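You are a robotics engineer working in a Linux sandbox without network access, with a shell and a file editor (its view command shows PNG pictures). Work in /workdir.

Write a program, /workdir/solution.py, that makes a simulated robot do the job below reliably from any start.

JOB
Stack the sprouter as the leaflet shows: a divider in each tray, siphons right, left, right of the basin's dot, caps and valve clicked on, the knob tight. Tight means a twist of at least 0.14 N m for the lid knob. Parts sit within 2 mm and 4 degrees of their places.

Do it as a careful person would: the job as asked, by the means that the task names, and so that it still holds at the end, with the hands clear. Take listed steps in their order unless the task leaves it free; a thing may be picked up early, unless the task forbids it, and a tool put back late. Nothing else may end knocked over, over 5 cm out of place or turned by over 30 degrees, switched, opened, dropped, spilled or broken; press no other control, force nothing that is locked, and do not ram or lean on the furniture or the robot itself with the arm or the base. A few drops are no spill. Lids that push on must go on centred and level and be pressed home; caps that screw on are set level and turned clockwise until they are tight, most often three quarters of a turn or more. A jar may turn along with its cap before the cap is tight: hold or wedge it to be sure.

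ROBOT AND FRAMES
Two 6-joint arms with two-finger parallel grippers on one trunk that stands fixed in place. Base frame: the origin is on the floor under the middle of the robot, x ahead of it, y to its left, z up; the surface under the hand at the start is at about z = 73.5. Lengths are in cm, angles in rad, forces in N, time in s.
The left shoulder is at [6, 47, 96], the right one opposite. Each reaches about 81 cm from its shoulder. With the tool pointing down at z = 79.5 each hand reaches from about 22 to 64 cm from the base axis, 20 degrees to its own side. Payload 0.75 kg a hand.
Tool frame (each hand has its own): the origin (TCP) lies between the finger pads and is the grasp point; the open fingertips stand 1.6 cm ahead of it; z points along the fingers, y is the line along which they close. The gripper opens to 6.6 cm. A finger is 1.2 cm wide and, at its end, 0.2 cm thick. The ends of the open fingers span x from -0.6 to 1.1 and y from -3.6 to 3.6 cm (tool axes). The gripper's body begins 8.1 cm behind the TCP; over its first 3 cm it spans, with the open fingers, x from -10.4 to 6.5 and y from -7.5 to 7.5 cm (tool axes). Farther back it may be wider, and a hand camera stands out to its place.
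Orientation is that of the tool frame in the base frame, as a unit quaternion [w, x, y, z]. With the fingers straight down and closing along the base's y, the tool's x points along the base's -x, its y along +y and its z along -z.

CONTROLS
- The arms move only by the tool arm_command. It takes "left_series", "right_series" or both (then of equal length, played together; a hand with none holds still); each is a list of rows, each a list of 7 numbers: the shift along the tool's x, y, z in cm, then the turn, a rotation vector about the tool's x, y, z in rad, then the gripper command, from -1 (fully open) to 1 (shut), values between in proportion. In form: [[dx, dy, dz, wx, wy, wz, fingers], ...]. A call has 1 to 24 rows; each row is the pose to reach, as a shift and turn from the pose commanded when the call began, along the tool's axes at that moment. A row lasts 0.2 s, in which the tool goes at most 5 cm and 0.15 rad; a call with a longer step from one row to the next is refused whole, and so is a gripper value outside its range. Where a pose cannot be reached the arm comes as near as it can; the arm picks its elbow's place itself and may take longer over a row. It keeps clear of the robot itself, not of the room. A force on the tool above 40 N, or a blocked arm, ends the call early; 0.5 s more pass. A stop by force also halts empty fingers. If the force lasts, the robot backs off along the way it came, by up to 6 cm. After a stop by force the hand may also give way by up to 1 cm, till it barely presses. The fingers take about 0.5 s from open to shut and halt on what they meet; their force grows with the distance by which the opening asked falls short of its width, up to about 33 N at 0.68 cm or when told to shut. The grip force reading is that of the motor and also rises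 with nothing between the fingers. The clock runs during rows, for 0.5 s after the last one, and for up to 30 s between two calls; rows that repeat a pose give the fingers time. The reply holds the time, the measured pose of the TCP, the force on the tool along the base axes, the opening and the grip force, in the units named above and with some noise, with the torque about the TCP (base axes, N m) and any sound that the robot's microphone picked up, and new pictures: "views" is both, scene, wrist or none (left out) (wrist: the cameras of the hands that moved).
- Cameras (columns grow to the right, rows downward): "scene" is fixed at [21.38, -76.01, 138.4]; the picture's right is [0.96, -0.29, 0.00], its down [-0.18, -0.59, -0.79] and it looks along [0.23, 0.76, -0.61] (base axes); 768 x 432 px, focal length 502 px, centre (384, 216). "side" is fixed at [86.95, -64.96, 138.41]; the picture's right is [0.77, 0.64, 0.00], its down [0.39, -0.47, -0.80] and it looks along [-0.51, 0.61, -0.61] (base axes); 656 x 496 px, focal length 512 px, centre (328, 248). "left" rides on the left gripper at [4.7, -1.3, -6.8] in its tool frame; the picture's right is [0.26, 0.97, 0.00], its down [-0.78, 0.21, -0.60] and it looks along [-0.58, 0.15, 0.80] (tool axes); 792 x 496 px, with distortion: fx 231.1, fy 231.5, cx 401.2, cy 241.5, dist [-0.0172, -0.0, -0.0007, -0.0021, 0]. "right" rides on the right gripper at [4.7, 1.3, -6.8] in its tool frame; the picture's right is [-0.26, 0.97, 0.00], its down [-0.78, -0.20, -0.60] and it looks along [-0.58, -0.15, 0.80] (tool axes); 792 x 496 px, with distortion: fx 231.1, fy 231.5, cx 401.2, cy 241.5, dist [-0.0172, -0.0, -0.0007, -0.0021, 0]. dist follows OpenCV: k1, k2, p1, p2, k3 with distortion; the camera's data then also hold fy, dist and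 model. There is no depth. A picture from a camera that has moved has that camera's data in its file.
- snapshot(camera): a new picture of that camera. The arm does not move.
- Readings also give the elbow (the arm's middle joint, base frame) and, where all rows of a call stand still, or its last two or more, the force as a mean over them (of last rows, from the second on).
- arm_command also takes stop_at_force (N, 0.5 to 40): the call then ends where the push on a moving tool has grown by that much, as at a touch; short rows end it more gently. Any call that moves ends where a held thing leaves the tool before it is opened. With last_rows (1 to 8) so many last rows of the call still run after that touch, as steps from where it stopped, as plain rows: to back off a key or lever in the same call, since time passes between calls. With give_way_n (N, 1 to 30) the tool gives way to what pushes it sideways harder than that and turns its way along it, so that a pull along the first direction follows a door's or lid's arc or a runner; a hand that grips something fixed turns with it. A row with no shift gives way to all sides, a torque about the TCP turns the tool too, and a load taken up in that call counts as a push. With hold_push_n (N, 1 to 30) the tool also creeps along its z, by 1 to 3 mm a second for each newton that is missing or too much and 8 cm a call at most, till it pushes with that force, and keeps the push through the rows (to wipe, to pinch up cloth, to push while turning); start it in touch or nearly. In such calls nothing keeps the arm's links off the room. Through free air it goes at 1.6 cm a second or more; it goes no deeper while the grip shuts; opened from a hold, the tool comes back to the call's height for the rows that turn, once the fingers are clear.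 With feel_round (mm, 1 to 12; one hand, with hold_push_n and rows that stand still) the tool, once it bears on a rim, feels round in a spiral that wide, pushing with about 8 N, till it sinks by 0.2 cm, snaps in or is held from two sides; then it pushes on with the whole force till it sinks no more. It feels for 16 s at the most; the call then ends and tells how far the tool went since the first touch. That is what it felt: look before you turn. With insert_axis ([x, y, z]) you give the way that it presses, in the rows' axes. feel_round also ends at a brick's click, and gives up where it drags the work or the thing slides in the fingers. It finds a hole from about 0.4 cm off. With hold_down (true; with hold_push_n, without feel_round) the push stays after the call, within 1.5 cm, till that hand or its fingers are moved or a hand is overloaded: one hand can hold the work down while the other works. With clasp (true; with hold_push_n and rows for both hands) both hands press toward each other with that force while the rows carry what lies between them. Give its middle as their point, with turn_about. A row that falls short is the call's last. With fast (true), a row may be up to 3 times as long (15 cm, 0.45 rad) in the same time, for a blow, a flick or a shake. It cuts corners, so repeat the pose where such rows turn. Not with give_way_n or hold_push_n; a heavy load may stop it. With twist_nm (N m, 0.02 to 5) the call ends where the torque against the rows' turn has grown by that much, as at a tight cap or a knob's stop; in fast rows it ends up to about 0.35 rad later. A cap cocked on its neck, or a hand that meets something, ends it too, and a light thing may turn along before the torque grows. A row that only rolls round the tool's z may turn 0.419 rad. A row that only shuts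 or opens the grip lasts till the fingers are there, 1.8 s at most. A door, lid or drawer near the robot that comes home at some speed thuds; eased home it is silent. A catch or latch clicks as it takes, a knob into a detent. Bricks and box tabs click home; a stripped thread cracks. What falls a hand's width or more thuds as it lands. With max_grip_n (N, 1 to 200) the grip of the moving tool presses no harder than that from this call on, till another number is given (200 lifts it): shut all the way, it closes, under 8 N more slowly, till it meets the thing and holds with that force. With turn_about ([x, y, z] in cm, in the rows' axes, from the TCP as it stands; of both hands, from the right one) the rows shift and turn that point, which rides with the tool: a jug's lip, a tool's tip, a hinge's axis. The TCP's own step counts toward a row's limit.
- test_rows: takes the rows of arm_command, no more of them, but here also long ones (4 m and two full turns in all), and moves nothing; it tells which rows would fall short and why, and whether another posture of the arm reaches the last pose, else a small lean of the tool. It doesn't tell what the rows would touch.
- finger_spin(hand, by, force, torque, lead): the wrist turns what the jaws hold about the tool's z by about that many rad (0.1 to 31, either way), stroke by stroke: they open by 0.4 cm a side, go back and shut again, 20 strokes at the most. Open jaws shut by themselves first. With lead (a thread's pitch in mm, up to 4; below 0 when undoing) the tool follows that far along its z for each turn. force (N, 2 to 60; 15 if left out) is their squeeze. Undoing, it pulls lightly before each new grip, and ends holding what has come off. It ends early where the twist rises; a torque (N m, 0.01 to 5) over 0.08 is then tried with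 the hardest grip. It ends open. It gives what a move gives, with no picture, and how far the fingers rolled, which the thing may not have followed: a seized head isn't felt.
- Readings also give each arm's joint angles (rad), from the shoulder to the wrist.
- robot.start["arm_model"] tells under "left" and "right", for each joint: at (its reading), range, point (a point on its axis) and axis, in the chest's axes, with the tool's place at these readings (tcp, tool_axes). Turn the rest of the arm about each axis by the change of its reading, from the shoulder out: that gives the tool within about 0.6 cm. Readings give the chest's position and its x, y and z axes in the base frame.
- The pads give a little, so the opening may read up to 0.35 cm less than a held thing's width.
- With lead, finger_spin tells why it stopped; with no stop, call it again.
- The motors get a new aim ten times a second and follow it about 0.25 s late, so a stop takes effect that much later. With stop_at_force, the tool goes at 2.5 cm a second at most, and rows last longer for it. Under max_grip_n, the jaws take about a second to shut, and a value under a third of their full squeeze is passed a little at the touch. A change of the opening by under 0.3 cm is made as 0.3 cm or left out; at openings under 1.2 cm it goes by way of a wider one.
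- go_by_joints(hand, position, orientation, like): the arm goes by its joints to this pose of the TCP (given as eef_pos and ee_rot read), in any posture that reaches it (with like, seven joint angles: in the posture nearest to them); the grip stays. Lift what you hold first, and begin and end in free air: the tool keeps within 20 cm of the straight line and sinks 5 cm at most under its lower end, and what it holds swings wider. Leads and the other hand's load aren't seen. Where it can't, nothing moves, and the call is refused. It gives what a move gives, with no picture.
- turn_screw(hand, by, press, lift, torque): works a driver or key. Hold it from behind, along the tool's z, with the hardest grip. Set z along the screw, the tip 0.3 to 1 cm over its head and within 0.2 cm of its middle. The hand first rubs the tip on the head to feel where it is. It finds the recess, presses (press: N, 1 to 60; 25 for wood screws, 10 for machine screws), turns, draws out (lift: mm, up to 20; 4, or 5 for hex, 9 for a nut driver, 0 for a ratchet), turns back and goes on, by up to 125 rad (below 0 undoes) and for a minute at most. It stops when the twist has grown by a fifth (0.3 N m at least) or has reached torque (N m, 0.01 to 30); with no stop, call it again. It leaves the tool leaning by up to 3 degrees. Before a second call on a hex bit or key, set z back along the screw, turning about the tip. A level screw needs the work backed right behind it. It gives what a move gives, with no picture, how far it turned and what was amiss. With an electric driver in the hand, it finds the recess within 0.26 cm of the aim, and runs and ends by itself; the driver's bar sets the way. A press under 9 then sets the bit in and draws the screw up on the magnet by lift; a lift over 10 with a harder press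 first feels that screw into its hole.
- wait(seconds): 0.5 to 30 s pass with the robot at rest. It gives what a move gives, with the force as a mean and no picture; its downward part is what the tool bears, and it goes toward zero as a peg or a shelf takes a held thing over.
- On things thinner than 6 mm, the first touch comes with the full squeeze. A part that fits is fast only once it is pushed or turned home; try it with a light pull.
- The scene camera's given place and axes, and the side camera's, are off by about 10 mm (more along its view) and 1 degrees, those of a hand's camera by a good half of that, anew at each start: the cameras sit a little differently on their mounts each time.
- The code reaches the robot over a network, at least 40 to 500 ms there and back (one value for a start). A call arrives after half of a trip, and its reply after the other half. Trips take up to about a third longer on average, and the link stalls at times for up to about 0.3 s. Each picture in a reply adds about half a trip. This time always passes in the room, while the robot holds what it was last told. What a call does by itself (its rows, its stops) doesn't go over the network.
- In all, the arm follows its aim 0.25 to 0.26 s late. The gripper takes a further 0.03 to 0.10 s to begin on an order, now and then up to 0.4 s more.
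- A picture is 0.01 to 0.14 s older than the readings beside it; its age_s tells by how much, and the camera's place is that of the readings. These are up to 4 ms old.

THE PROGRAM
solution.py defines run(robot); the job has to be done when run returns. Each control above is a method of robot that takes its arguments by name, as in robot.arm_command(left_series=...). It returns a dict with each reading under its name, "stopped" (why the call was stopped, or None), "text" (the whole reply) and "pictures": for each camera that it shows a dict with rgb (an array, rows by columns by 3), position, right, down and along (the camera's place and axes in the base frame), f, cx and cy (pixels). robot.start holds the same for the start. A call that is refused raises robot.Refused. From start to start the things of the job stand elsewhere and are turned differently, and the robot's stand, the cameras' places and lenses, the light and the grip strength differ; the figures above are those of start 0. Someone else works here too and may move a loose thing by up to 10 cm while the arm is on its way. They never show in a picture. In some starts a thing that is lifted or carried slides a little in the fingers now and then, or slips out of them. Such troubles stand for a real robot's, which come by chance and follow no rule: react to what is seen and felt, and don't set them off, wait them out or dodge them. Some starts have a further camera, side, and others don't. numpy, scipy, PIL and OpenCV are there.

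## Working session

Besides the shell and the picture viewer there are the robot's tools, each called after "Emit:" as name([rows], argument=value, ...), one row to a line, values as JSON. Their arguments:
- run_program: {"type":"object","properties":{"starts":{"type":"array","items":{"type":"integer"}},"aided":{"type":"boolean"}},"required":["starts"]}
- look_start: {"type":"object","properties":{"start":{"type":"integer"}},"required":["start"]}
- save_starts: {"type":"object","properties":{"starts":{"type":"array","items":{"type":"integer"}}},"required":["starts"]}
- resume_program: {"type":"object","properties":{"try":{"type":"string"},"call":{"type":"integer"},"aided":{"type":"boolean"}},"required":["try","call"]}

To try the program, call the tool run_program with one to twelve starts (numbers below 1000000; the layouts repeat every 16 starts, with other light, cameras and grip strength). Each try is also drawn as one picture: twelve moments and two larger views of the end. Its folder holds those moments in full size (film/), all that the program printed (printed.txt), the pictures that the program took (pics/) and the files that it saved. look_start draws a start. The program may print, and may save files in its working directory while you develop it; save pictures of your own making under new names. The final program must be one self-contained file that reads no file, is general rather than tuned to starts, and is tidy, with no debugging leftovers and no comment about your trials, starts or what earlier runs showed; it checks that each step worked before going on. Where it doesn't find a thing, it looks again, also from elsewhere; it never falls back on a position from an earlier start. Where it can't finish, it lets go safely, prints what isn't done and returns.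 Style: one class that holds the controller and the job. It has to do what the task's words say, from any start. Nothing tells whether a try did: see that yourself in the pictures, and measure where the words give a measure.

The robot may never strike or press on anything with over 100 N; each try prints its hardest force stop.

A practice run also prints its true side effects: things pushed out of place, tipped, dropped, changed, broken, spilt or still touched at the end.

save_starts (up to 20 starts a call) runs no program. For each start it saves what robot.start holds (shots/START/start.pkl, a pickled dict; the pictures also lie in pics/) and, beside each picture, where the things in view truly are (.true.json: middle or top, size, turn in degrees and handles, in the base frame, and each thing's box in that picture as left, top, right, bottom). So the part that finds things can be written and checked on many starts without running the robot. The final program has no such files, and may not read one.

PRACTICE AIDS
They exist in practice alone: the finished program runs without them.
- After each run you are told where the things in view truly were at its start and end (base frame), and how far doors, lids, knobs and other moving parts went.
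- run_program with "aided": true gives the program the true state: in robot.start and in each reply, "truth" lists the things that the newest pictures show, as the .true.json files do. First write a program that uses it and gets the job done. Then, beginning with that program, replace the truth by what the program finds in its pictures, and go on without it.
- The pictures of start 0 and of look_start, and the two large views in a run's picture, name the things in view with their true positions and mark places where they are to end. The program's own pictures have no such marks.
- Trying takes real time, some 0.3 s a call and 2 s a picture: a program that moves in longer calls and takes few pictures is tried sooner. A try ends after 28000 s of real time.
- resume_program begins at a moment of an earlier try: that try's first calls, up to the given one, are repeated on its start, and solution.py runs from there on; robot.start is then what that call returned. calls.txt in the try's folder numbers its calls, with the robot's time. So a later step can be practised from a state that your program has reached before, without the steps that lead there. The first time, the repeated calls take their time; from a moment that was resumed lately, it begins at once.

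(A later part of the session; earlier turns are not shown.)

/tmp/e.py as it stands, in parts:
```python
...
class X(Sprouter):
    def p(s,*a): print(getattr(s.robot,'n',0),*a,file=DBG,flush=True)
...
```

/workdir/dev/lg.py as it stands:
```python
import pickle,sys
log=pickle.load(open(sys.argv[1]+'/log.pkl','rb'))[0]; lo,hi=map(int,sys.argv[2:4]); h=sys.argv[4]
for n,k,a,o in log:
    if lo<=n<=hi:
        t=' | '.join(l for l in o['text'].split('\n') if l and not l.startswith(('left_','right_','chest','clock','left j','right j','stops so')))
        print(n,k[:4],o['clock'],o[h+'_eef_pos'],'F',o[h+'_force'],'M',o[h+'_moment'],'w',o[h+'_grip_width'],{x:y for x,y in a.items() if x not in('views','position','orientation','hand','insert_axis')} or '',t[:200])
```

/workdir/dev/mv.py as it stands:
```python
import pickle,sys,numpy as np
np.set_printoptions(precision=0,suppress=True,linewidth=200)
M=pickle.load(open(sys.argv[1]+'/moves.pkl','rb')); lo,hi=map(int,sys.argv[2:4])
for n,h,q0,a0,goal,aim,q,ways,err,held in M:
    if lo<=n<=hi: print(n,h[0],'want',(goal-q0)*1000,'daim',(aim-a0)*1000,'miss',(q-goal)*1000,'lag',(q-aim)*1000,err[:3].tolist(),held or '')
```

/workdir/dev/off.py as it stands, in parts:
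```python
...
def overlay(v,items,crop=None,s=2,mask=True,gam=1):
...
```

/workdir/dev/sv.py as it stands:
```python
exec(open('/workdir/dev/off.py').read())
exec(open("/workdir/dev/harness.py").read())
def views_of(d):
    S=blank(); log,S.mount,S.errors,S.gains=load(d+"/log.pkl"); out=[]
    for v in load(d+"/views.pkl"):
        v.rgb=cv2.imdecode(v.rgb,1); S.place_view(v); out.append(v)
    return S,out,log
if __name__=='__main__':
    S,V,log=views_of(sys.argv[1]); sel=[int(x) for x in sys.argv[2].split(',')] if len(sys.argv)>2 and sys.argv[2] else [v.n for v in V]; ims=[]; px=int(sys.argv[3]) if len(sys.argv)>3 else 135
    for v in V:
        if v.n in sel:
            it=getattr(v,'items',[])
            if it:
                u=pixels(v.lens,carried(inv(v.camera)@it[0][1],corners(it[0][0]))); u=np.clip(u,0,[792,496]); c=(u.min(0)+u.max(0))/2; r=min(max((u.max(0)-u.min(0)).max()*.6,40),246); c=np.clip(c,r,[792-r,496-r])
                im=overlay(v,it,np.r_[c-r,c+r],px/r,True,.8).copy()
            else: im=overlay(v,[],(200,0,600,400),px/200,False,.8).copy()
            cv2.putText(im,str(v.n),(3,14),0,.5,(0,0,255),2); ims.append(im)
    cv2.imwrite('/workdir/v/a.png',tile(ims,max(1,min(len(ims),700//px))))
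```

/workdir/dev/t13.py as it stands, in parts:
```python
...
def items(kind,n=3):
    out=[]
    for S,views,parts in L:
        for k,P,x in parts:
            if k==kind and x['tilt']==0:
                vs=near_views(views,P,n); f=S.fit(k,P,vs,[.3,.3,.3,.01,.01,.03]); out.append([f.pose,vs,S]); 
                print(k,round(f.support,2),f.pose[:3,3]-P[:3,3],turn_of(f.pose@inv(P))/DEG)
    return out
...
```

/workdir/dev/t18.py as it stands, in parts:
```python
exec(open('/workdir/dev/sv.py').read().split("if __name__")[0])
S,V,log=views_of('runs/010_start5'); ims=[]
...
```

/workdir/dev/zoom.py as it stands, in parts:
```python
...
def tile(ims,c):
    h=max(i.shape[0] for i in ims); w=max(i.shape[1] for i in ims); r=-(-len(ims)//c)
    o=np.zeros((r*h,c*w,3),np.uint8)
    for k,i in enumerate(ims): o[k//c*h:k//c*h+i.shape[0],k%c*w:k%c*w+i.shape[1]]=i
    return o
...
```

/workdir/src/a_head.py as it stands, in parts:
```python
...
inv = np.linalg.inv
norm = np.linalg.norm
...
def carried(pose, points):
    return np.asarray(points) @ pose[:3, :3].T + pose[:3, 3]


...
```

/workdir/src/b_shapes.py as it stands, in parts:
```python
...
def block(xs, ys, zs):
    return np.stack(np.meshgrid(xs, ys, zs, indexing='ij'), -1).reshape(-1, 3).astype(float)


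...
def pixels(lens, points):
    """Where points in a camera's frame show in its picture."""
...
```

Emit:
run_program(starts=[0,2,13,15], aided=true)

```text
start 0: the program ran to its end; ended at 148 s after 54 calls; force stops 0; side effects: none; picture: runs/014_start0/film.png
truly, at the start (base frame, cm): sprouter basin middle [49.9, 3.4, 75.5], turned -93.0 degrees; seed tray middle [35.9, 29.8, 76.3], turned -94.0 degrees; tray divider middle [51.9, -33.9, 75.6], turned -94.0 degrees; seed tray middle [35.9, 51.3, 76.2], turned 57.0 degrees; tray divider middle [51.7, -37.3, 75.6], turned -94.0 degrees; seed tray middle [50.8, 28.7, 76.3], turned -94.0 degrees; tray divider middle [51.4, -40.8, 75.6], turned -94.0 degrees; water tank middle [52.0, 43.2, 76.8], turned -94.0 degrees; sprouter lid middle [34.9, 0.1, 75.1], turned 86.0 degrees; siphon cap middle [39.6, -21.3, 75.3], turned 9.0 degrees; siphon cap middle [41.6, -24.6, 75.5], turned -94.0 degrees; siphon cap middle [41.2, -29.6, 75.5], turned -94.0 degrees; drip valve middle [29.5, -20.7, 74.5], turned 15.0 degrees; lid knob middle [35.3, -27.6, 75.9], turned 51.0 degrees; sprouter parts board middle [45.7, -29.9, 74.4], turned -94.0 degrees; sprouter parts board middle [43.9, 36.5, 74.0], turned -94.0 degrees
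truly, at the end (base frame, cm): sprouter basin middle [49.9, 3.4, 75.5], turned -93.0 degrees; seed tray middle [35.9, 29.8, 76.3], turned -94.0 degrees; tray divider middle [51.9, -33.9, 75.6], turned -94.0 degrees; seed tray middle [35.9, 51.3, 76.2], turned 57.0 degrees; tray divider middle [51.7, -37.3, 75.6], turned -94.0 degrees; seed tray middle [50.8, 28.7, 76.3], turned -94.0 degrees; tray divider middle [51.4, -40.8, 75.6], turned -94.0 degrees; water tank middle [52.0, 43.2, 76.8], turned -94.0 degrees; sprouter lid middle [32.8, 16.1, 75.1], turned 177.0 degrees; siphon cap middle [39.6, -21.3, 75.3], turned 9.0 degrees; siphon cap middle [41.6, -24.6, 75.5], turned -94.0 degrees; siphon cap middle [41.2, -29.6, 75.5], turned -94.0 degrees; drip valve middle [29.5, -20.7, 74.5], turned 15.0 degrees; lid knob middle [35.3, -27.6, 75.9], turned 51.0 degrees; sprouter parts board middle [43.9, 36.5, 74.0], turned -94.0 degrees; sprouter leaflet middle [80.3, 3.6, 86.8], turned -88.0 degrees
failed

start 2: the program ran to its end; ended at 335 s after 145 calls; force stops 0; side effects: spr tray2 is still touched; picture: runs/014_start2/film.png
truly, at the start (base frame, cm): sprouter basin middle [51.8, -0.3, 75.5], turned -100.0 degrees; seed tray middle [42.7, 23.2, 76.3], turned -87.0 degrees; tray divider middle [56.1, -36.4, 75.6], turned -91.0 degrees; seed tray middle [38.4, 45.7, 76.1], turned 48.0 degrees; tray divider middle [56.0, -39.9, 75.6], turned -91.0 degrees; seed tray middle [57.6, 24.1, 76.3], turned -87.0 degrees; tray divider middle [56.0, -43.4, 75.6], turned -91.0 degrees; water tank middle [56.8, 38.7, 76.8], turned -87.0 degrees; sprouter lid middle [56.1, -16.0, 75.8], turned 179.0 degrees; siphon cap middle [45.2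, -22.8, 75.5], turned -91.0 degrees; siphon cap middle [45.2, -27.8, 75.5], turned -91.0 degrees; siphon cap middle [45.1, -32.8, 75.5], turned -91.0 degrees; drip valve middle [31.1, -29.3, 74.5], turned -159.0 degrees; lid knob middle [35.3, -39.8, 75.9], turned 40.0 degrees; sprouter parts board middle [49.6, -32.8, 74.4], turned -91.0 degrees; sprouter parts board middle [49.7, 30.9, 74.0], turned -87.0 degrees
truly, at the end (base frame, cm): sprouter basin middle [38.5, -0.9, 75.5], turned -92.0 degrees; seed tray middle [38.5, -0.9, 78.8], turned -92.0 degrees; tray divider middle [38.4, -0.9, 78.7], turned 88.0 degrees; seed tray middle [38.4, 45.7, 76.1], turned 48.0 degrees; tray divider middle [56.0, -39.7, 75.6], turned -91.0 degrees; seed tray middle [38.5, -0.6, 86.3], turned 89.0 degrees; tray divider middle [56.0, -43.3, 75.6], turned -91.0 degrees; water tank middle [56.8, 38.7, 76.8], turned -87.0 degrees; sprouter lid middle [56.1, -15.9, 75.8], turned 180.0 degrees; siphon cap middle [38.4, -3.7, 78.6], turned 63.0 degrees; siphon cap middle [45.2, -27.6, 75.5], turned -90.0 degrees; siphon cap middle [45.1, -32.7, 75.5], turned -91.0 degrees; drip valve middle [41.3, -41.4, 75.9], turned 95.0 degrees; lid knob middle [35.4, -39.8, 75.9], turned 41.0 degrees; sprouter parts board middle [49.7, 30.9, 74.0], turned -87.0 degrees; sprouter parts board middle [49.6, -32.7, 74.4], turned -91.0 degrees
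failed

start 13: the program ran to its end; ended at 358 s after 142 calls; force stops 0; side effects: none; picture: runs/014_start13/film.png
truly, at the start (base frame, cm): sprouter basin middle [49.2, 14.9, 75.5], turned -93.0 degrees; seed tray middle [38.0, 38.8, 76.3], turned -99.0 degrees; tray divider middle [52.1, -21.2, 75.6], turned -92.0 degrees; seed tray middle [40.4, 61.3, 76.1], turned -158.0 degrees; tray divider middle [52.0, -24.7, 75.6], turned -92.0 degrees; seed tray middle [52.8, 36.4, 76.3], turned -99.0 degrees; tray divider middle [51.9, -28.1, 75.6], turned -92.0 degrees; water tank middle [60.2, 56.1, 76.8], turned -14.0 degrees; sprouter lid middle [52.4, -1.8, 75.9], turned -13.0 degrees; siphon cap middle [41.5, -7.3, 75.5], turned -92.0 degrees; siphon cap middle [41.0, -13.9, 75.3], turned 179.0 degrees; siphon cap middle [41.2, -17.3, 75.5], turned -92.0 degrees; drip valve middle [37.0, -10.2, 75.5], turned 91.0 degrees; lid knob middle [35.6, -25.1, 75.9], turned -89.0 degrees; sprouter parts board middle [45.7, -17.5, 74.4], turned -92.0 degrees; sprouter parts board middle [46.6, 44.8, 74.0], turned -99.0 degrees
truly, at the end (base frame, cm): sprouter basin middle [33.7, 5.7, 75.5], turned -89.0 degrees; seed tray middle [33.7, 5.7, 78.8], turned -88.0 degrees; tray divider middle [52.1, -21.1, 75.6], turned -92.0 degrees; seed tray middle [40.4, 61.4, 76.1], turned -158.0 degrees; tray divider middle [52.0, -24.6, 75.6], turned -92.0 degrees; seed tray middle [52.8, 36.4, 76.3], turned -99.0 degrees; tray divider middle [51.9, -28.1, 75.6], turned -92.0 degrees; water tank middle [60.2, 56.1, 76.8], turned -14.0 degrees; sprouter lid middle [52.4, -1.8, 75.9], turned -13.0 degrees; siphon cap middle [33.8, 2.9, 78.6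], turned -91.0 degrees; siphon cap middle [36.6, -19.7, 75.5], turned 170.0 degrees; siphon cap middle [41.2, -17.3, 75.5], turned -92.0 degrees; drip valve middle [38.0, -11.5, 75.9], turned 100.0 degrees; lid knob middle [35.6, -25.0, 75.9], turned -89.0 degrees; sprouter parts board middle [45.7, -17.4, 74.4], turned -92.0 degrees; sprouter parts board middle [46.6, 44.8, 74.0], turned -99.0 degrees
failed

start 15: the program ran to its end; ended at 961 s after 429 calls; force stops 1, the hardest at 41 N; side effects: none; picture: runs/014_start15/film.png
truly, at the start (base frame, cm): sprouter basin middle [48.5, 3.3, 75.5], turned -98.0 degrees; seed tray middle [37.6, 28.7, 76.3], turned -97.0 degrees; tray divider middle [51.8, -28.8, 75.6], turned -100.0 degrees; seed tray middle [42.8, 47.7, 76.3], turned -88.0 degrees; tray divider middle [51.2, -32.3, 75.6], turned -100.0 degrees; seed tray middle [52.5, 27.0, 76.3], turned -97.0 degrees; tray divider middle [50.6, -35.7, 75.6], turned -100.0 degrees; water tank middle [63.6, 42.3, 76.6], turned 145.0 degrees; sprouter lid middle [57.1, -19.9, 76.1], turned -81.0 degrees; siphon cap middle [43.9, -11.6, 75.3], turned 142.0 degrees; siphon cap middle [40.4, -20.0, 75.3], turned -22.0 degrees; siphon cap middle [41.6, -23.4, 75.5], turned -100.0 degrees; drip valve middle [30.3, -13.8, 74.9], turned 166.0 degrees; lid knob middle [30.0, -22.9, 74.9], turned 0.0 degrees; sprouter parts board middle [46.0, -24.2, 74.4], turned -100.0 degrees; sprouter parts board middle [45.9, 35.1, 74.0], turned -97.0 degrees
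truly, at the end (base frame, cm): sprouter basin middle [34.2, 1.0, 75.5], turned -89.0 degrees; seed tray middle [34.2, 1.0, 78.8], turned -89.0 degrees; tray divider middle [34.1, 1.6, 78.7], turned 91.0 degrees; seed tray middle [34.3, 1.0, 85.0], turned -89.0 degrees; tray divider middle [34.2, 0.9, 81.8], turned 91.0 degrees; seed tray middle [34.2, 1.0, 81.9], turned 91.0 degrees; tray divider middle [34.4, 0.8, 84.9], turned -79.0 degrees; water tank middle [34.3, 1.0, 88.6], turned 91.0 degrees; sprouter lid middle [34.4, 1.0, 92.0], turned -89.0 degrees; siphon cap middle [34.3, -1.8, 84.9], turned 95.0 degrees; siphon cap middle [34.2, -1.8, 78.6], turned 97.0 degrees; siphon cap middle [34.2, 3.7, 81.8], turned 49.0 degrees; drip valve middle [34.3, 1.0, 88.6], turned -163.0 degrees; lid knob middle [34.4, 1.0, 94.5], turned 120.0 degrees; sprouter parts board middle [45.9, 35.1, 74.0], turned -97.0 degrees; sprouter parts board middle [46.0, -24.2, 74.4], turned -100.0 degrees
```

```bash
cd /workdir; cat runs/014_start15/dbg.txt | cut -c1-200
```

```text
41 table 73.83131758943951 14
43   fit basin/2 0.46 0.61 seen 1.8: 0.1 0.8 -0.8 0 0 0.1
43 GRAB basin left [48.5  3.2 75.8] lean 0 to [33.6  0.4 75.8]
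45   fit basin/1 0.42 0.56 seen 0.8: 0.2 0 -0.5 0 -0.1 0
47   miss 0.6 1.1 -1 -0.1 0 -0.1 w 0.78
52   fit basin/2 0.37 0.53 seen 1.8: -0.5 0.4 -1.1 0 0 -0.2
56   fit cap/2 0.41 0.42 seen 2.0: 0.3 -0.5 -0.1 3.1
56   orient cap True [0.93 0.37] turned 0
58   fit cap/2 0.55 0.56 seen 2.0: 0.3 0.4 -0.3 1.2
58 GRAB cap right [ 43.9 -11.8  75.4] lean 41 to [ 41.6 -28.4  75.8]
60   fit cap/1 0.70 0.78 seen 1.0: 1.4 -0.2 -3.7 0.4
62   miss 0.2 0 -0.7 0.2 -0.1 -0.1 w 1.48
63   hold w 1.48 0.66 seen 0.9: -1 -0.5 2.4 0.3 1.6 -0.3
71   fit cap/2 0.53 0.55 seen 2.0: 2 4.2 -0.6 3.2
71   orient cap True [0.68 0.19] turned 0
75   fit cap/2 0.57 0.57 seen 2.0: 0 0 0.1 0.9
75 GRAB cap right [ 40.5 -19.7  75.4] lean 0 to [ 46.4 -21.2  75.6]
77   fit cap/1 0.61 0.62 seen 1.0: -0.8 0.5 -1.8 1
79   miss -0.2 -0.1 0 0.1 0 -0.3 w 1.48
80   hold w 1.48 0.64 seen 0.6: -1.3 -0.2 2.4 0.1 3.5 0.6
87   fit cap/2 0.51 0.53 seen 2.0: 0.5 -1 -1.9 0
87   orient cap True [0.93 0.42] turned 0
89   fit cap/2 0.46 0.46 seen 2.0: -0.5 0.7 -0.4 0.2
89 GRAB cap right [ 46.5 -21.3  75.4] lean 41 to [ 36.8 -21.2  75.8]
91   fit cap/1 0.72 0.73 seen 1.0: -1.2 2.5 -1.3 0.2
93   miss 0.8 0.4 -0.8 0.2 0.2 0.2 w 1.48
94   hold w 1.48 0.73 seen 0.8: -1 -1.1 0.5 0.1 -0.1 -0.2
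97   > stopped in row 3 (right hand): the force on the tool passed its limit at 41 N (the readings are from after the stop)
103   fit valve/2 0.51 0.57 seen 2.0: 0.4 -0.2 -2.5 1.2
103 GRAB valve right [ 30.4 -13.9  75.1] lean 45 to [ 36.  -29.2  75.8]
105   fit valve/1 0.58 0.70 seen 1.0: 1.7 -1.1 -0.9 0.1
107   miss 0.2 1.4 1.6 0.3 -0.3 -0.2 w 1.86
108   hold w 1.86 0.66 seen 0.7: -0.7 0.9 1.2 -0.8 -1.4 1
116   fit valve/2 0.44 0.45 seen 2.0: -1.6 0.7 -2.4 0.3
116   orient valve True [1.29 0.13] turned 0
118   fit valve/2 0.62 0.63 seen 1.9: -0.5 0.6 -0.6 0.1
118 GRAB valve right [ 35.8 -28.9  75.5] lean 45 to [ 36.  -29.2  76.2]
120   fit valve/1 0.78 0.80 seen 1.0: 0.3 1.4 -0.3 0.4
122   miss -0.3 0.3 -0.8 0.1 0.2 -0.2 w 1.86
123   hold w 1.86 0.50 seen 1.0: -1.8 -0.1 1.4 -0.5 -1.9 -1.3
133   fit tray/2 0.53 0.55 seen 1.8: 0.4 -0.5 0 0 -0.1 0.2
133   orient tray True [ 0.99 -0.03  0.    0.  ] turned 0
133 GRAB tray left [37.7 28.4 76.5] lean 0 to [34.2  0.8 79. ]
135   fit tray/1 0.41 0.46 seen 0.8: -0.1 -0.4 -0.1 -0.1 0.2 0.1
137   miss -0.7 0.6 -0.1 0.3 0.2 0 w 0.2
138   hold w 0.2 0.52 seen 0.4: 0.6 1.5 3.5 -2 -1 0.5
140   fit basin/2 0.48 0.52 seen 1.0: 1 -0.1 0.1 0 0 0.1
140   hold w 0.2 0.49 seen 0.5: 0.1 0 5.9 -0.3 0.2 0.1
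146   hover -0.2 -0.5 8.9 -0.2 0.5 0.1
147   in 0.3 -0.9 -2.6 -0.3 0.1 -0.1 F [0.3, -0.2, 1.6] w 0.2
151   fit tray/2 0.62 0.64 seen 1.8: -0.4 -0.1 -1.5 0 0 -0.1
156   fit cap/2 0.59 0.61 seen 2.0: -0.8 0.1 -2.9 0.2
156 GRAB cap right [ 37.5 -20.7  75.5] lean 0 to [34.2 -2.1 78.7]
158   fit cap/1 0.64 0.66 seen 1.0: -0.3 0.8 -1 0.2
160   miss -1 0.6 -0.9 0.3 -0.1 0.2 w 1.42
161   hold w 1.42 0.64 seen 0.7: -1 0.2 -0.3 1.8 -1.3 0
163   fit tray/2 0.57 0.60 seen 1.6: 0.1 1 1.3 0 0 0
163   hold w 1.42 0.61 seen 0.8: 0.1 0 0 0.5 -0.9 0
167   hover 0 -0.1 20.7 0.1 0.2 -0.1
168   > the right: [0.03, 0.12, -0.32] | heard: snap | stopped in row 3 (right hand): it sank and bears again, or is held from two sides
168   in 0.7 2 -4.2 0.5 -0.6 -0.2 F [-4.5, -6.3, 0.0] w 1.39
173   fit cap/2 0.48 0.52 seen 2.0: 1.1 0.4 -0.9 0.1
176   fit divider/2 0.53 0.54 seen 2.0: 0.3 0 -1.8 -0.4 0.9 -0.1
176 GRAB divider right [ 51.8 -29.   75.6] lean 0 to [34.2  0.8 78.9]
178   fit divider/1 0.67 0.70 seen 1.0: -0.8 -0.2 -3.9 0.1 -0.1 0.3
180   miss 1.2 -0.3 2.7 0.3 -0.3 0.1 w 0.17
181   hold w 0.17 0.76 seen 0.5: 0.4 -0.3 1.2 0.7 0.5 0
184   fit tray/2 0.64 0.69 seen 1.9: 0.4 0.5 -0.8 0.1 0 0.1
184   hold w 0.17 0.80 seen 0.5: 0 -0.1 0.7 0.3 0.6 0.3
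192   hover -0.2 -0.5 38.8 -0.1 0.2 0
193   in -1 5.5 1.2 0.7 -0.3 0.3 F [1.7, 3.3, 2.8] w 0.17
197   fit divider/2 0.47 0.48 seen 2.0: -5.1 5.2 0.3 0.3 0 -0.1
201   fit tray/2 0.55 0.56 seen 1.8: -0.2 0.1 -0.7 0 -0.3 0
201   orient tray True [ 1.51  0.2   0.01 -0.07] turned 0
201 GRAB tray left [52.6 26.7 76.4] lean 0 to [34.3  0.9 82. ]
203   fit tray/1 0.44 0.48 seen 0.8: 0 0.4 -0.1 0.2 -0.1 0
205   miss 0.1 -0.7 -0.8 -0.2 0.1 -0.1 w 0.2
206   hold w 0.2 0.59 seen 0.4: 0.7 1.1 3 -1.8 -0.9 0.5
209   fit tray/2 0.43 0.59 seen 1.1: -0.9 -2.1 -0.7 0 -0.1 0.2
209   hold w 0.2 0.49 seen 0.4: 0.2 0.5 0.9 -0.3 -0.1 0.1
217   hover 0.1 0.8 7.7 0.3 -0.1 0.1
218   in 0.7 -1.8 -1.8 -0.4 0 0 F [1.1, -1.3, 3.5] w 0.2
222   fit tray/2 0.59 0.61 seen 1.8: 0.3 -0.5 0.4 -0.1 0 0.1
227   fit cap/2 0.53 0.54 seen 2.0: -0.1 -0.1 -0.3 1.3
227 GRAB cap right [ 41.5 -23.6  75.6] lean 0 to [34.2  3.4 81.8]
229   fit cap/1 0.61 0.62 seen 1.0: -0.2 0.2 -0.3 0.2
231   miss -0.3 -0.8 -1.1 0.3 -0.1 0.3 w 1.48
232   hold w 1.48 0.63 seen 0.7: -0.9 0.2 1.3 1 -1.6 0.1
235   fit tray/2 0.58 0.62 seen 1.8: 0.2 0.8 0.7 0.2 0 0
235   hold w 1.48 0.60 seen 0.8: 0.1 0.2 -0.3 0.6 -1.1 0
241   hover 0.5 0 21.4 -0.1 0.1 0
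242   > the right: [0.02, 0.11, -0.04]
242   in 0.4 2.8 -1 0.4 -0.2 -0.6 F [-7.1, -14.5, 12.7] w 1.48
247   fit cap/2 0.60 0.63 seen 2.0: 0.1 2.5 1 0.2
249   fit divider/2 0.49 0.50 seen 2.0: 0.1 -0.1 -1.8 -1.4 0.7 0
249 GRAB divider right [ 51.1 -32.4  75.6] lean 0 to [34.2  0.7 82. ]
251   fit divider/1 0.68 0.72 seen 1.0: -0.4 -0.4 -4.8 0.2 -0.1 0
253   miss 1.4 -0.4 2 0.3 -0.3 -0.3 w 0.17
254   hold w 0.17 0.81 seen 0.5: 0.5 -0.3 1 0.9 0.9 0.3
257   fit tray/2 0.58 0.62 seen 1.9: -0.5 2.6 -0.3 0 0 -0.2
257   hold w 0.17 0.81 seen 0.5: -0.1 -0.1 0.2 0.2 0.8 0.3
264   hover -0.2 -0.5 29.8 -0.3 0.1 0.1
265   in -0.8 -1 -1.7 -0.1 0 -0.2 F [-1.2, -2.8, 8.1] w 0.17
269   fit divider/2 0.47 0.48 seen 2.0: -2.8 -1 -1.3 0.3 0.1 -0.2
273   fit tray/2 0.64 0.64 seen 1.9: 0.5 -0.2 -1.9 0.4 -0.4 0.1
273   orient tray True [ 1.55  0.07  0.06 -0.16] turned 0
273 GRAB tray left [42.9 47.3 76.4] lean 12 to [34.2  1.  85.1]
275   fit tray/1 0.35 0.40 seen 0.7: 0.3 0.2 -0.3 0.1 -0.2 -0.1
277   miss 1.1 -0.3 1.4 0.2 -0.2 0 w 0.2
278   hold w 0.2 0.54 seen 0.4: 2.2 2.7 10.2 -2.9 -0.9 0.7
280   fit tray/2 0.46 0.64 seen 1.6: -0.1 -2.4 0 -0.1 0.1 -0.1
280   hold w 0.2 0.56 seen 0.4: 0.3 1.3 1.5 -1.5 0 0.4
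284   hover -0.3 -0.5 10.1 -0.3 0.2 0.2
285   in 0.5 -0.4 -1.4 -0.4 -0.3 0.2 F [1.7, -1.5, 2.4] w 0.2
289   fit tray/2 0.56 0.57 seen 1.8: 0.4 -5.1 2.4 -2.7 -0.1 0.3
294   fit cap/2 0.55 0.56 seen 2.0: -0.5 2.3 -2.5 0.3
294 GRAB cap right [ 41.4 -28.2  75.6] lean 0 to [34.2 -2.6 85.3]
296   fit cap/1 0.68 0.69 seen 1.0: -0.2 0.5 -1.1 0.2
298   miss -0.8 0.7 -1.3 0.1 0 -0.1 w 1.45
299   hold w 1.45 0.64 seen 0.8: -1.6 -0.2 2.4 0.5 -0.5 0.1
301   fit tray/2 0.57 0.58 seen 1.9: 1.6 1.3 0.8 0.2 -0.2 0
301   hold w 1.45 0.57 seen 0.8: 0.5 0.1 -0.7 0.5 -0.5 0.1
305   hover -0.3 -0.3 21.2 -0.1 0 0.1
306   > the right: [-0.07, 0.39, -0.38]
306   in -1.1 5.2 -5.3 0 -0.5 -0.9 F [-4.9, -8.3, 7.0] w 1.45
311   fit cap/2 0.49 0.52 seen 2.0: -0.9 4.4 -4 2.6
314   fit divider/2 0.47 0.48 seen 2.0: -0.1 0 -0.1 -1.3 0.8 -0.1
314 GRAB divider right [ 50.5 -35.9  75.8] lean 36 to [34.4  0.3 85.3]
316   fit divider/1 0.63 0.68 seen 1.0: 3.3 -1.6 -5.6 0.3 -0.1 0.2
318   miss 1.4 0.3 1.2 0 0 0.3 w 0.17
319   hold w 0.17 0.75 seen 0.3: -2.3 0.1 3.2 0.1 -2.5 -0.9
321   fit tray/2 0.50 0.55 seen 1.9: -0.3 4.1 -2.2 2.5 0.3 -0.4
321   hold w 0.17 0.85 seen 0.3: 1.3 0.5 1.3 -0.5 1.9 -0.6
329   hover 0 0.9 30.3 -0.4 -0.1 0.7
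330   in 3.9 7.3 22.2 1.3 -2 0.9 F [-2.2, -4.3, 21.0] w 0.17
334   fit divider/2 0.44 0.46 seen 2.0: 0.5 0.1 -1 -0.1 -0.2 10.4
339   fit tank/2 0.52 0.53 seen 1.6: -2.1 0.5 0.2 -2 -0.1 -0.4
339 GRAB tank left [63.7 41.9 76.7] lean 6 to [34.3  0.7 88.8]
341   fit tank/1 0.44 0.46 seen 0.8: -0.3 0.1 -0.2 -0.2 0 0
343   miss -2.7 0.1 -6.3 0 0.8 0 w 0.2
344   hold w 0.2 0.50 seen 0.4: 0.1 -1.3 1.9 -0.3 0.5 0.3
347   fit tray/2 0.37 0.52 seen 0.8: 0.2 0.5 -0.9 -0.1 0.1 -0.1
347   hold w 0.2 0.49 seen 0.4: 0 -0.1 0.3 0.2 0.2 0
355   hover 1.5 -0.3 7.3 0 -0.5 0.3
356   in 0.9 -1.5 -1.6 -0.3 -0.1 -0.2 F [0.6, -0.4, 6.4] w 0.2
360   fit tank/2 0.36 0.50 seen 1.8: 0.5 -1 -0.2 -0.1 -0.3 0.1
365   fit valve/2 0.52 0.55 seen 2.0: -0.8 0.4 -3.6 0.1
365 GRAB valve right [ 35.9 -29.1  75.9] lean 0 to [34.4  0.7 88.5]
367   fit valve/1 0.71 0.73 seen 1.0: -0.3 0.3 -0.3 0.1
369   miss -0.2 0.3 -0.3 0 -0.1 0.3 w 1.83
370   hold w 1.83 0.71 seen 0.8: -0.1 -0.1 -0.4 0.5 -1.6 -0.2
373   fit tank/2 0.55 0.57 seen 1.6: 0.6 0.4 0.7 0.4 0 0
373   hold w 1.83 0.61 seen 0.9: 0 0.1 -0.2 -0.1 -0.1 0
381   hover -0.4 -0.9 25.9 -0.4 0.5 0
382   > the right: [-0.04, 0.22, -0.51] | stopped in row 3 (right hand): it sank and bears again, or is held from two sides
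382   in -0.2 4.2 1.4 0.9 -0.1 0.3 F [-4.0, -8.1, -2.4] w 1.83
387   fit valve/2 0.28 0.30 seen 2.0: -0.4 3.5 1.4 0.4
389   fit lid/2 0.74 0.77 seen 1.8: 0.6 -0.4 -1.3 0.3 -0.3 0
389 GRAB lid right [ 57.1 -20.1  76.3] lean 0 to [34.4  0.7 92.2]
391   fit lid/1 0.81 0.82 seen 0.7: -0.2 -0.2 0.6 0.5 0 0
393   miss -0.2 1.2 1.4 0 -0.3 0 w 2.09
394   hold w 2.09 0.83 seen 0.5: -0.1 0 -0.4 0 0.3 -0.1
396   fit tank/2 0.48 0.53 seen 0.7: -0.1 2.4 1.4 0.1 0 0.6
396   hold w 2.09 0.81 seen 0.5: 0.1 -0.2 -0.1 -0.1 -0.2 0.1
400   hover 0 0 10.3 0.2 0 0
401   in 1.2 1.7 1.8 0.5 -0.2 -0.4 F [0.4, 2.0, 3.5] w 2.09
405   fit lid/2 0.63 0.63 seen 1.9: 0.1 -0.9 -1.6 -0.1 0.1 -0.3
407   fit knob/2 0.41 0.42 seen 2.0: 0.1 -0.3 0.2 0.5
407 GRAB knob right [ 30. -23.  75.] lean 12 to [34.5  0.9 94.2]
409   fit knob/1 0.46 0.52 seen 1.0: 0 0 -0.3 0.1
411   miss 0.6 0.3 -0.3 0.1 -0.3 0 w 3.04
412   hold w 3.04 0.27 seen 0.8: -1.1 0.8 2 0.5 -0.9 -0.3
415   fit lid/2 0.67 0.68 seen 1.7: -0.6 -0.5 -0.2 0.4 0.4 0.2
415   hold w 3.04 0.20 seen 0.8: -1.4 1.3 -1.1 1.3 -3.8 -0.6
423   hover -0.9 -1 15.9 -0.2 0.1 -0.1
424   > the right: [0.04, 0.04, -0.18]
424   in 1.7 1.7 2.1 2 -2.4 1.6 F [-1.2, 0.9, 9.0] w 3.07
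429   fit knob/2 0.37 0.38 seen 2.0: 0.6 0.7 4.1 0.7
```

```bash
cd /workdir; for s in 0 2 13; do echo == $s; grep -v '^    \|^  File\|^Trace' runs/014_start$s/dbg.txt | tail -n 12 | cut -c1-200; done
```

```text
== 0
39 table 73.7098127225152 14
42   fit lid/2 0.62 0.65 seen 1.8: 0.1 -0.3 -1.5 -0.5 0.3 0.1
42 GRAB lid left [35.   0.5 75.1] lean 0 to [32.8 16.4 75.4]
44   fit lid/1 0.85 0.86 seen 0.5: 0.5 -0.1 0.1 0 -0.1 -0.1
46   miss 1.9 -0.3 0.9 -0.3 -0.2 0.2 w 2.08
47   hold w 2.08 0.79 seen 0.4: 0.9 0.6 -0.2 0.2 -0.2 0
54   fit basin/2 0.12 0.52 seen 1.6: 1 -0.2 -0.3 -0.2 0.1 -0.2
54 Traceback (most recent call last):
<run_path>.Mishap: the basin is not where it was

== 2
129   in 0.1 -0.5 -5.1 0.1 0 0 F [-0.5, -1.1, 2.3] w 0.2
133   fit divider/2 0.40 0.40 seen 2.0: -0.9 -0.7 -0.1 0.3 0 -0.2
137   fit tray/2 0.51 0.57 seen 1.8: -0.3 0.4 -0.5 0.2 -0.2 0.1
137   orient tray True [ 1.51 -0.07  0.28 -0.15] turned 0
137 GRAB tray left [57.2 23.9 76.2] lean 12 to [38.1 -1.1 81.7]
139   fit tray/1 0.32 0.46 seen 0.7: -0.4 -0.1 -0.1 0.1 0 -0.1
141   miss 3.9 -2.6 1.1 -0.4 -0.5 0 w 0.2
142   hold w 0.2 0.55 seen 0.3: 1.1 -0.4 4.7 -2.7 -0.7 0.9
145   fit tray/2 0.00 0.81 seen 0.3: -1.4 0.8 -4 0 0 -0.1
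145 Traceback (most recent call last):
<run_path>.Mishap: the tray is not where it was

== 13
123   fit cap/1 0.62 0.63 seen 1.0: 0.1 -1 -2 0.1
125   miss 0.6 -0.2 -0.3 0.3 0.1 -0.2 w 1.51
126   hold w 1.51 0.63 seen 0.7: -1.2 0.4 0.9 1 -2.4 0.1
128   fit tray/2 0.69 0.72 seen 1.8: -0.6 0.7 1.2 0 -0.5 0.1
128   hold w 1.51 0.56 seen 0.8: -0.1 -0.1 0.1 -0.2 0.1 -0.1
136   hover 0.4 -0.4 18.2 0 -0.3 0.1
137   > the right: [-0.19, 0.41, -1.71] | heard: snap | stopped in row 3 (right hand): it sank and bears again, or is held from two sides
137   in -1 5.8 -7.3 1.3 -0.6 0.3 F [-2.2, -4.3, 2.1] w 1.51
142   fit cap/2 0.63 0.65 seen 2.0: -0.7 4.8 -4.8 2.7
142 Traceback (most recent call last):
<run_path>.Mishap: no way to take the divider
```

```bash
cd /workdir; export OMP_NUM_THREADS=1; python3 dev/sv.py runs/014_start15 138,140,278,196,197,289,334,386,387,405,409,412,415,428,429 140; python3 dev/lg.py runs/014_start15 94 100 right | cut -c1-150; python3 dev/mv.py runs/014_start15 94 98;  python3 dev/mv.py runs/014_start15 185 193; python3 dev/mv.py runs/014_start15 322 330
```

```text
94 arm_ 234.2 [47.73, -21.73, 81.05] F [8.4, 2.7, -4.8] M [-0.09, -0.13, -0.04] w 1.48  
95 arm_ 238.3 [35.3, -20.71, 78.9] F [-2.5, -4.1, 2.5] M [-0.1, 0.06, -0.14] w 1.48  
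96 arm_ 239.8 [35.72, -20.62, 77.79] F [-7.4, -12.7, 21.8] M [3.06, 1.44, 1.09] w 1.48  
97 arm_ 241.0 [36.21, -20.38, 77.76] F [2.1, 2.2, 1.8] M [0.58, 0.33, 0.26] w 1.48  stopped in row 3 (right hand): the force on the tool passed its li
98 arm_ 242.4 [36.21, -20.38, 77.73] F [2.5, 2.9, 2.4] M [0.47, 0.3, 0.2] w 2.67  
99 arm_ 244.4 [36.31, -20.19, 82.92] F [3.8, 6.6, -3.5] M [0.1, -0.07, 0.11] w 2.67  
100 go_b 245.4 [36.21, -20.21, 82.9] F [1.0, 1.4, 0.3] M [-0.01, -0.06, 0.02] w 2.67  
94 r want [  0. -86.  11. -18.  55.  54.] daim [  -0. -111.   16.  -23.   65.   60.] miss [-1. -2.  3. -3. -6.  4.] lag [-1. 34.  4. -5. -8. -2.] [0.7, -0.9, -0.5] cap
95 r want [  767.   -32.   194. -1451.   120.  1496.] daim [  771.    -3.   185. -1458.   111.  1499.] miss [ 4. -6.  4.  4. -4.  3.] lag [ 0. -1. 17.  6. -3. -2.] [-1.7, 1.5, 0.9] cap
96 r want [ -4.  54. -13.  -9. -25.  23.] daim [ -4.  52.  -9.  -6. -27.  26.] miss [ -3. -28.   4.   0.  -2. -40.] lag [ -2. -26.  17.   4.  -2. -44.] [2.4, 2.5, 9.8] cap
97 r want [  3.  60. -13.  -4. -15.  56.] daim [ -10.  -18.   -4.    4.   -1. -105.] miss [ -11.  -52.   -7.    4.   17. -117.] lag [0. 0. 0. 0. 0. 0.] [7.2, 4.8, 22.5] cap
185 r want [  -1.   36.  187.    4. -215.  -12.] daim [  -8.   37.  198.    8. -219.  -17.] miss [  1.  -6.  14.   1. -10.  -5.] lag [ 4.  3. 13. -3. -7. -1.] [-1.0, -0.3, -0.7] divider
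186 r want [ -1.  18.   8.  -1. -23.   5.] daim [  0.  16.  16.  -5. -30.   6.] miss [ 0. -4.  8. -1. -6. -4.] lag [ 3.  0. 13.  0. -7. -6.] [-0.1, -0.5, -0.2] divider
187 r want [ -0.  14.   6.   1. -18.   3.] daim [  0.  13.  10.   5. -23.  -0.] miss [-0. 10. -0.  4.  3. -1.] lag [ 3. 11.  9.  0.  0. -2.] [-1.4, -1.1, -5.2] divider
188 r want [  0.  -2.   9.  -4. -20.   0.] daim [  0. -30.   9.  -5. -18.   0.] miss [-1. -1. -8.  1.  3.  5.] lag [ 3. 39.  1.  3.  1.  3.] [1.0, 1.4, 2.8] divider
189 r want [ 0. -0.  0.  0.  8. -6.] daim [ 0. -0.  0.  0. 16. -6.] miss [ 0. -1.  1. -5.  6. -0.] lag [ 3. 38.  2. -1. -0.  3.] [0.0, -1.5, 0.2] divider
190 r want [ 0.  0. -0.  4. -7.  1.] daim [ 0. -0.  0.  7. -8.  0.] miss [-0. -2. -1. -0.  7.  0.] lag [ 2. 36.  1. -4.  8.  4.] [-0.2, -0.9, 1.4] divider
191 r want [ 0.  0. -0.  2. -5. -1.] daim [ 0. -0.  0.  1.  0. -1.] miss [ 0. -1.  0. -0.  3.  1.] lag [ 3. 35.  2. -4.  7.  5.] [-0.4, -0.5, 0.4] divider
192 r want [-0.  0. -0. -0. -3. -1.] daim [ 0. -0.  0.  0.  0.  0.] miss [-0.  1. -2.  0.  4.  0.] lag [ 3. 36. -0. -4.  8.  4.] [-0.2, -0.4, 0.1] divider
193 r want [   1.   54.   44.   -2. -102.   -0.] daim [  6.  81.  39.  -8. -98.   0.] miss [  6.  -2. -15.   3.   4.  -0.] lag [  3.   7. -10.   4.   8.   4.] [-1.1, 5.2, 5.2] divider
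322 r want [ -21. -197.  392.  -63. -197.  149.] daim [ -20. -223.  402.  -67. -200.  152.] miss [-4. -1.  2.  5. -5. -3.] lag [-0. 35.  1. 10.  1. -5.] [1.2, -0.7, -0.5] divider
323 r want [  4.  16.  18. -14. -23.  26.] daim [  6.  44.  19. -11. -26.  24.] miss [-0. -2.  6. -1. -9.  3.] lag [-3.  6.  6.  5. -5.  1.] [-0.1, 0.3, -1.0] divider
324 r want [  0.  14.   8.  -7. -12.  14.] daim [  0.  13.  11.  -8. -17.  17.] miss [ 1. -4.  3.  1. -3. -1.] lag [-1.  3.  5.  7. -2. -3.] [-0.7, 0.3, 1.0] divider
325 r want [ -1.  13.   6.  -7. -11.  13.] daim [  0.  12.   8.  -6. -13.  13.] miss [ 1.  5. -7.  1.  4. -5.] lag [-2.  9. -3.  7.  4. -7.] [0.0, 0.8, -0.7] divider
326 r want [-0. -0.  0. -0.  5.  1.] daim [ 0.  0.  0. -0. 13. -2.] miss [ 0. -1.  7. -0. -3.  0.] lag [-1.  9.  4.  7. -6. -3.] [-0.7, -1.3, -2.0] divider
327 r want [ -0.   0.  -0.  -4. -11.   1.] daim [  0.   0.   0.  -4. -19.   1.] miss [ 0.  4. -4.  0.  4.  3.] lag [-1. 13.  1.  7.  5. -0.] [0.1, 0.1, -0.9] divider
328 r want [ 0. -0.  0.  1.  5.  1.] daim [ 0. -0.  0.  0. 13.  4.] miss [ 0. -1.  3. -2.  3. -0.] lag [-1. 11.  4.  6.  1. -4.] [-0.1, -1.4, -0.1] divider
329 r want [ -0.   0.  -0.  -0. -12.  -3.] daim [  0.  -0.   0.   0. -14.  -9.] miss [-0.  0.  1.  1. -2. -6.] lag [-1. 11.  5.  6.  1. -4.] [0.0, 0.0, -0.4] divider
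330 r want [ -0.  48.  37. -30. -66.  75.] daim [  0.  51.  42. -30. -67.  75.] miss [  5. -31. -22. -22.  17. -13.] lag [  3. -23. -21. -16.  19. -16.] [3.3, 6.6, 25.5] divider
```

View /workdir/v/a.png

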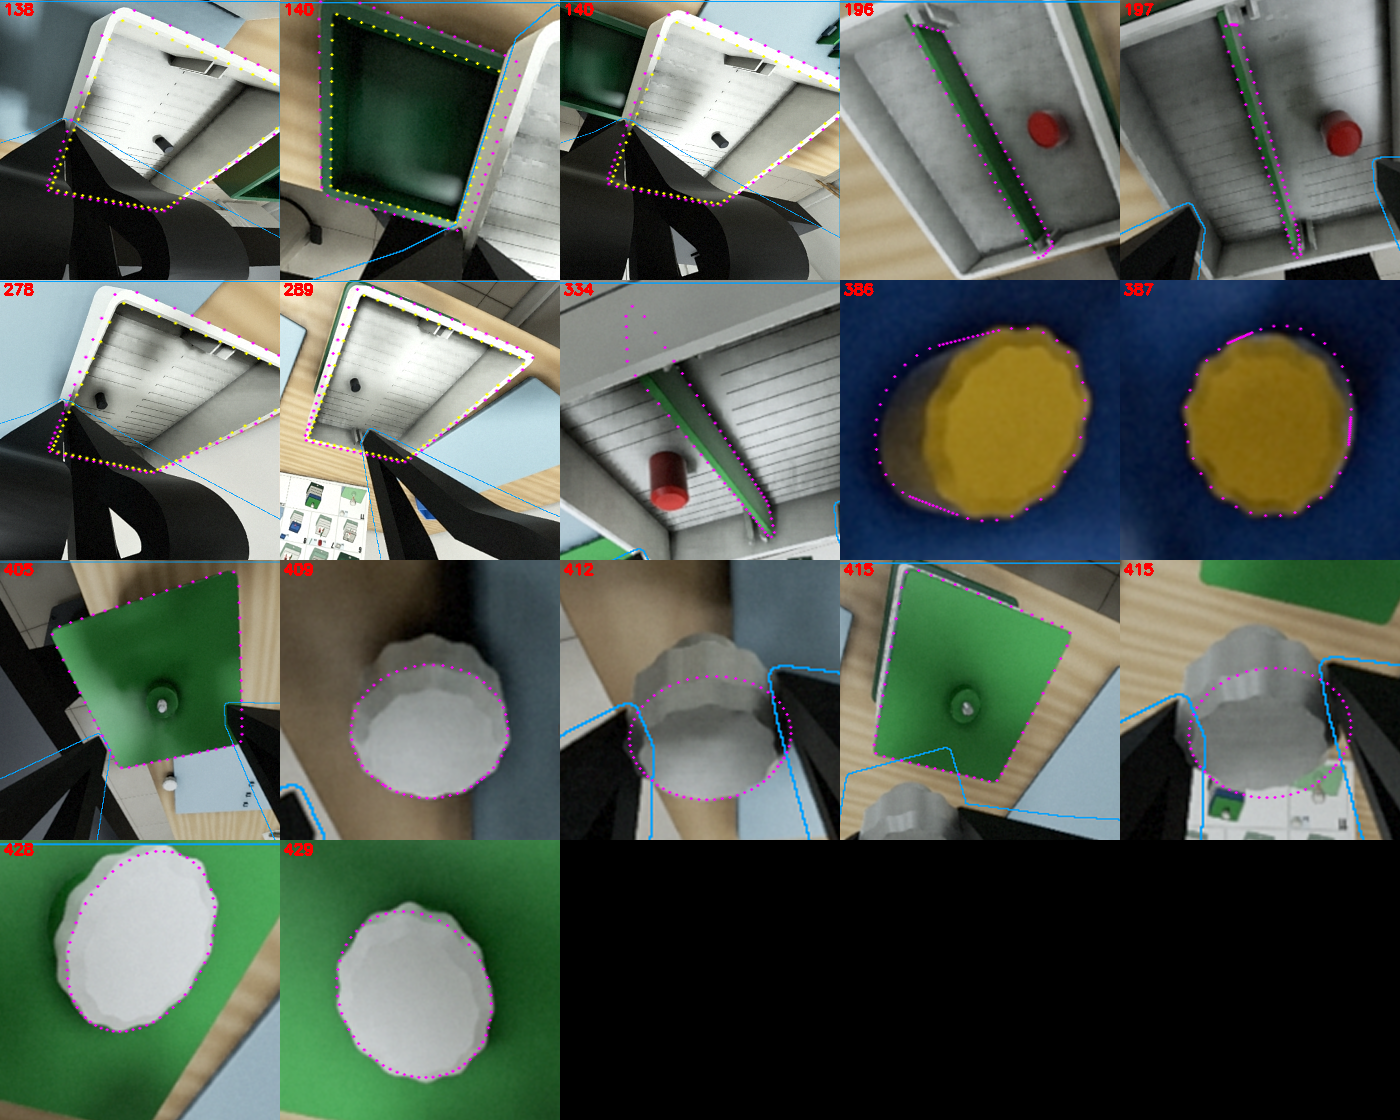

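```bash
cd /workdir; export OMP_NUM_THREADS=1; cat > /tmp/t.py <<'EOF'
exec(open('/workdir/dev/sv.py').read().split("if __name__")[0])
S,V,log=views_of('runs/014_start15'); ims=[]
for n in (132,133,135,138,150,151,162,163,200,203,221,222,268,269):
    v=[v for v in V if v.n==n]
    if not v: continue
    v=v[-1]; k,P=v.items[0]
    if k=='divider': P=P
    for sg in (1,-1):
        T=inv(v.camera)@P; p=carried(T,[0,sg*5.2,.5]); u=pixels(v.lens,p)
        if p[2]>2 and 30<u[0]<760 and 30<u[1]<460 and v.clear[int(u[1]),int(u[0])] and norm(p)<15:
            r=int(231*1.9/p[2]); c=np.clip(u,r,[792-r,496-r]).astype(int)
            it=[(block([-.5,0,.5],[sg*5.5,sg*5.],[1.8,1.,0,-1.2]),P)]
            im=overlay(v,it,np.r_[c-r,c+r],150/r,False,.8).copy(); cv2.putText(im,str(n),(3,14),0,.5,(0,0,255),2); ims.append(im)
cv2.imwrite('v/a.png',tile(ims[:15],5))
EOF
python3 /tmp/t.py
```

```text
(no output)
```

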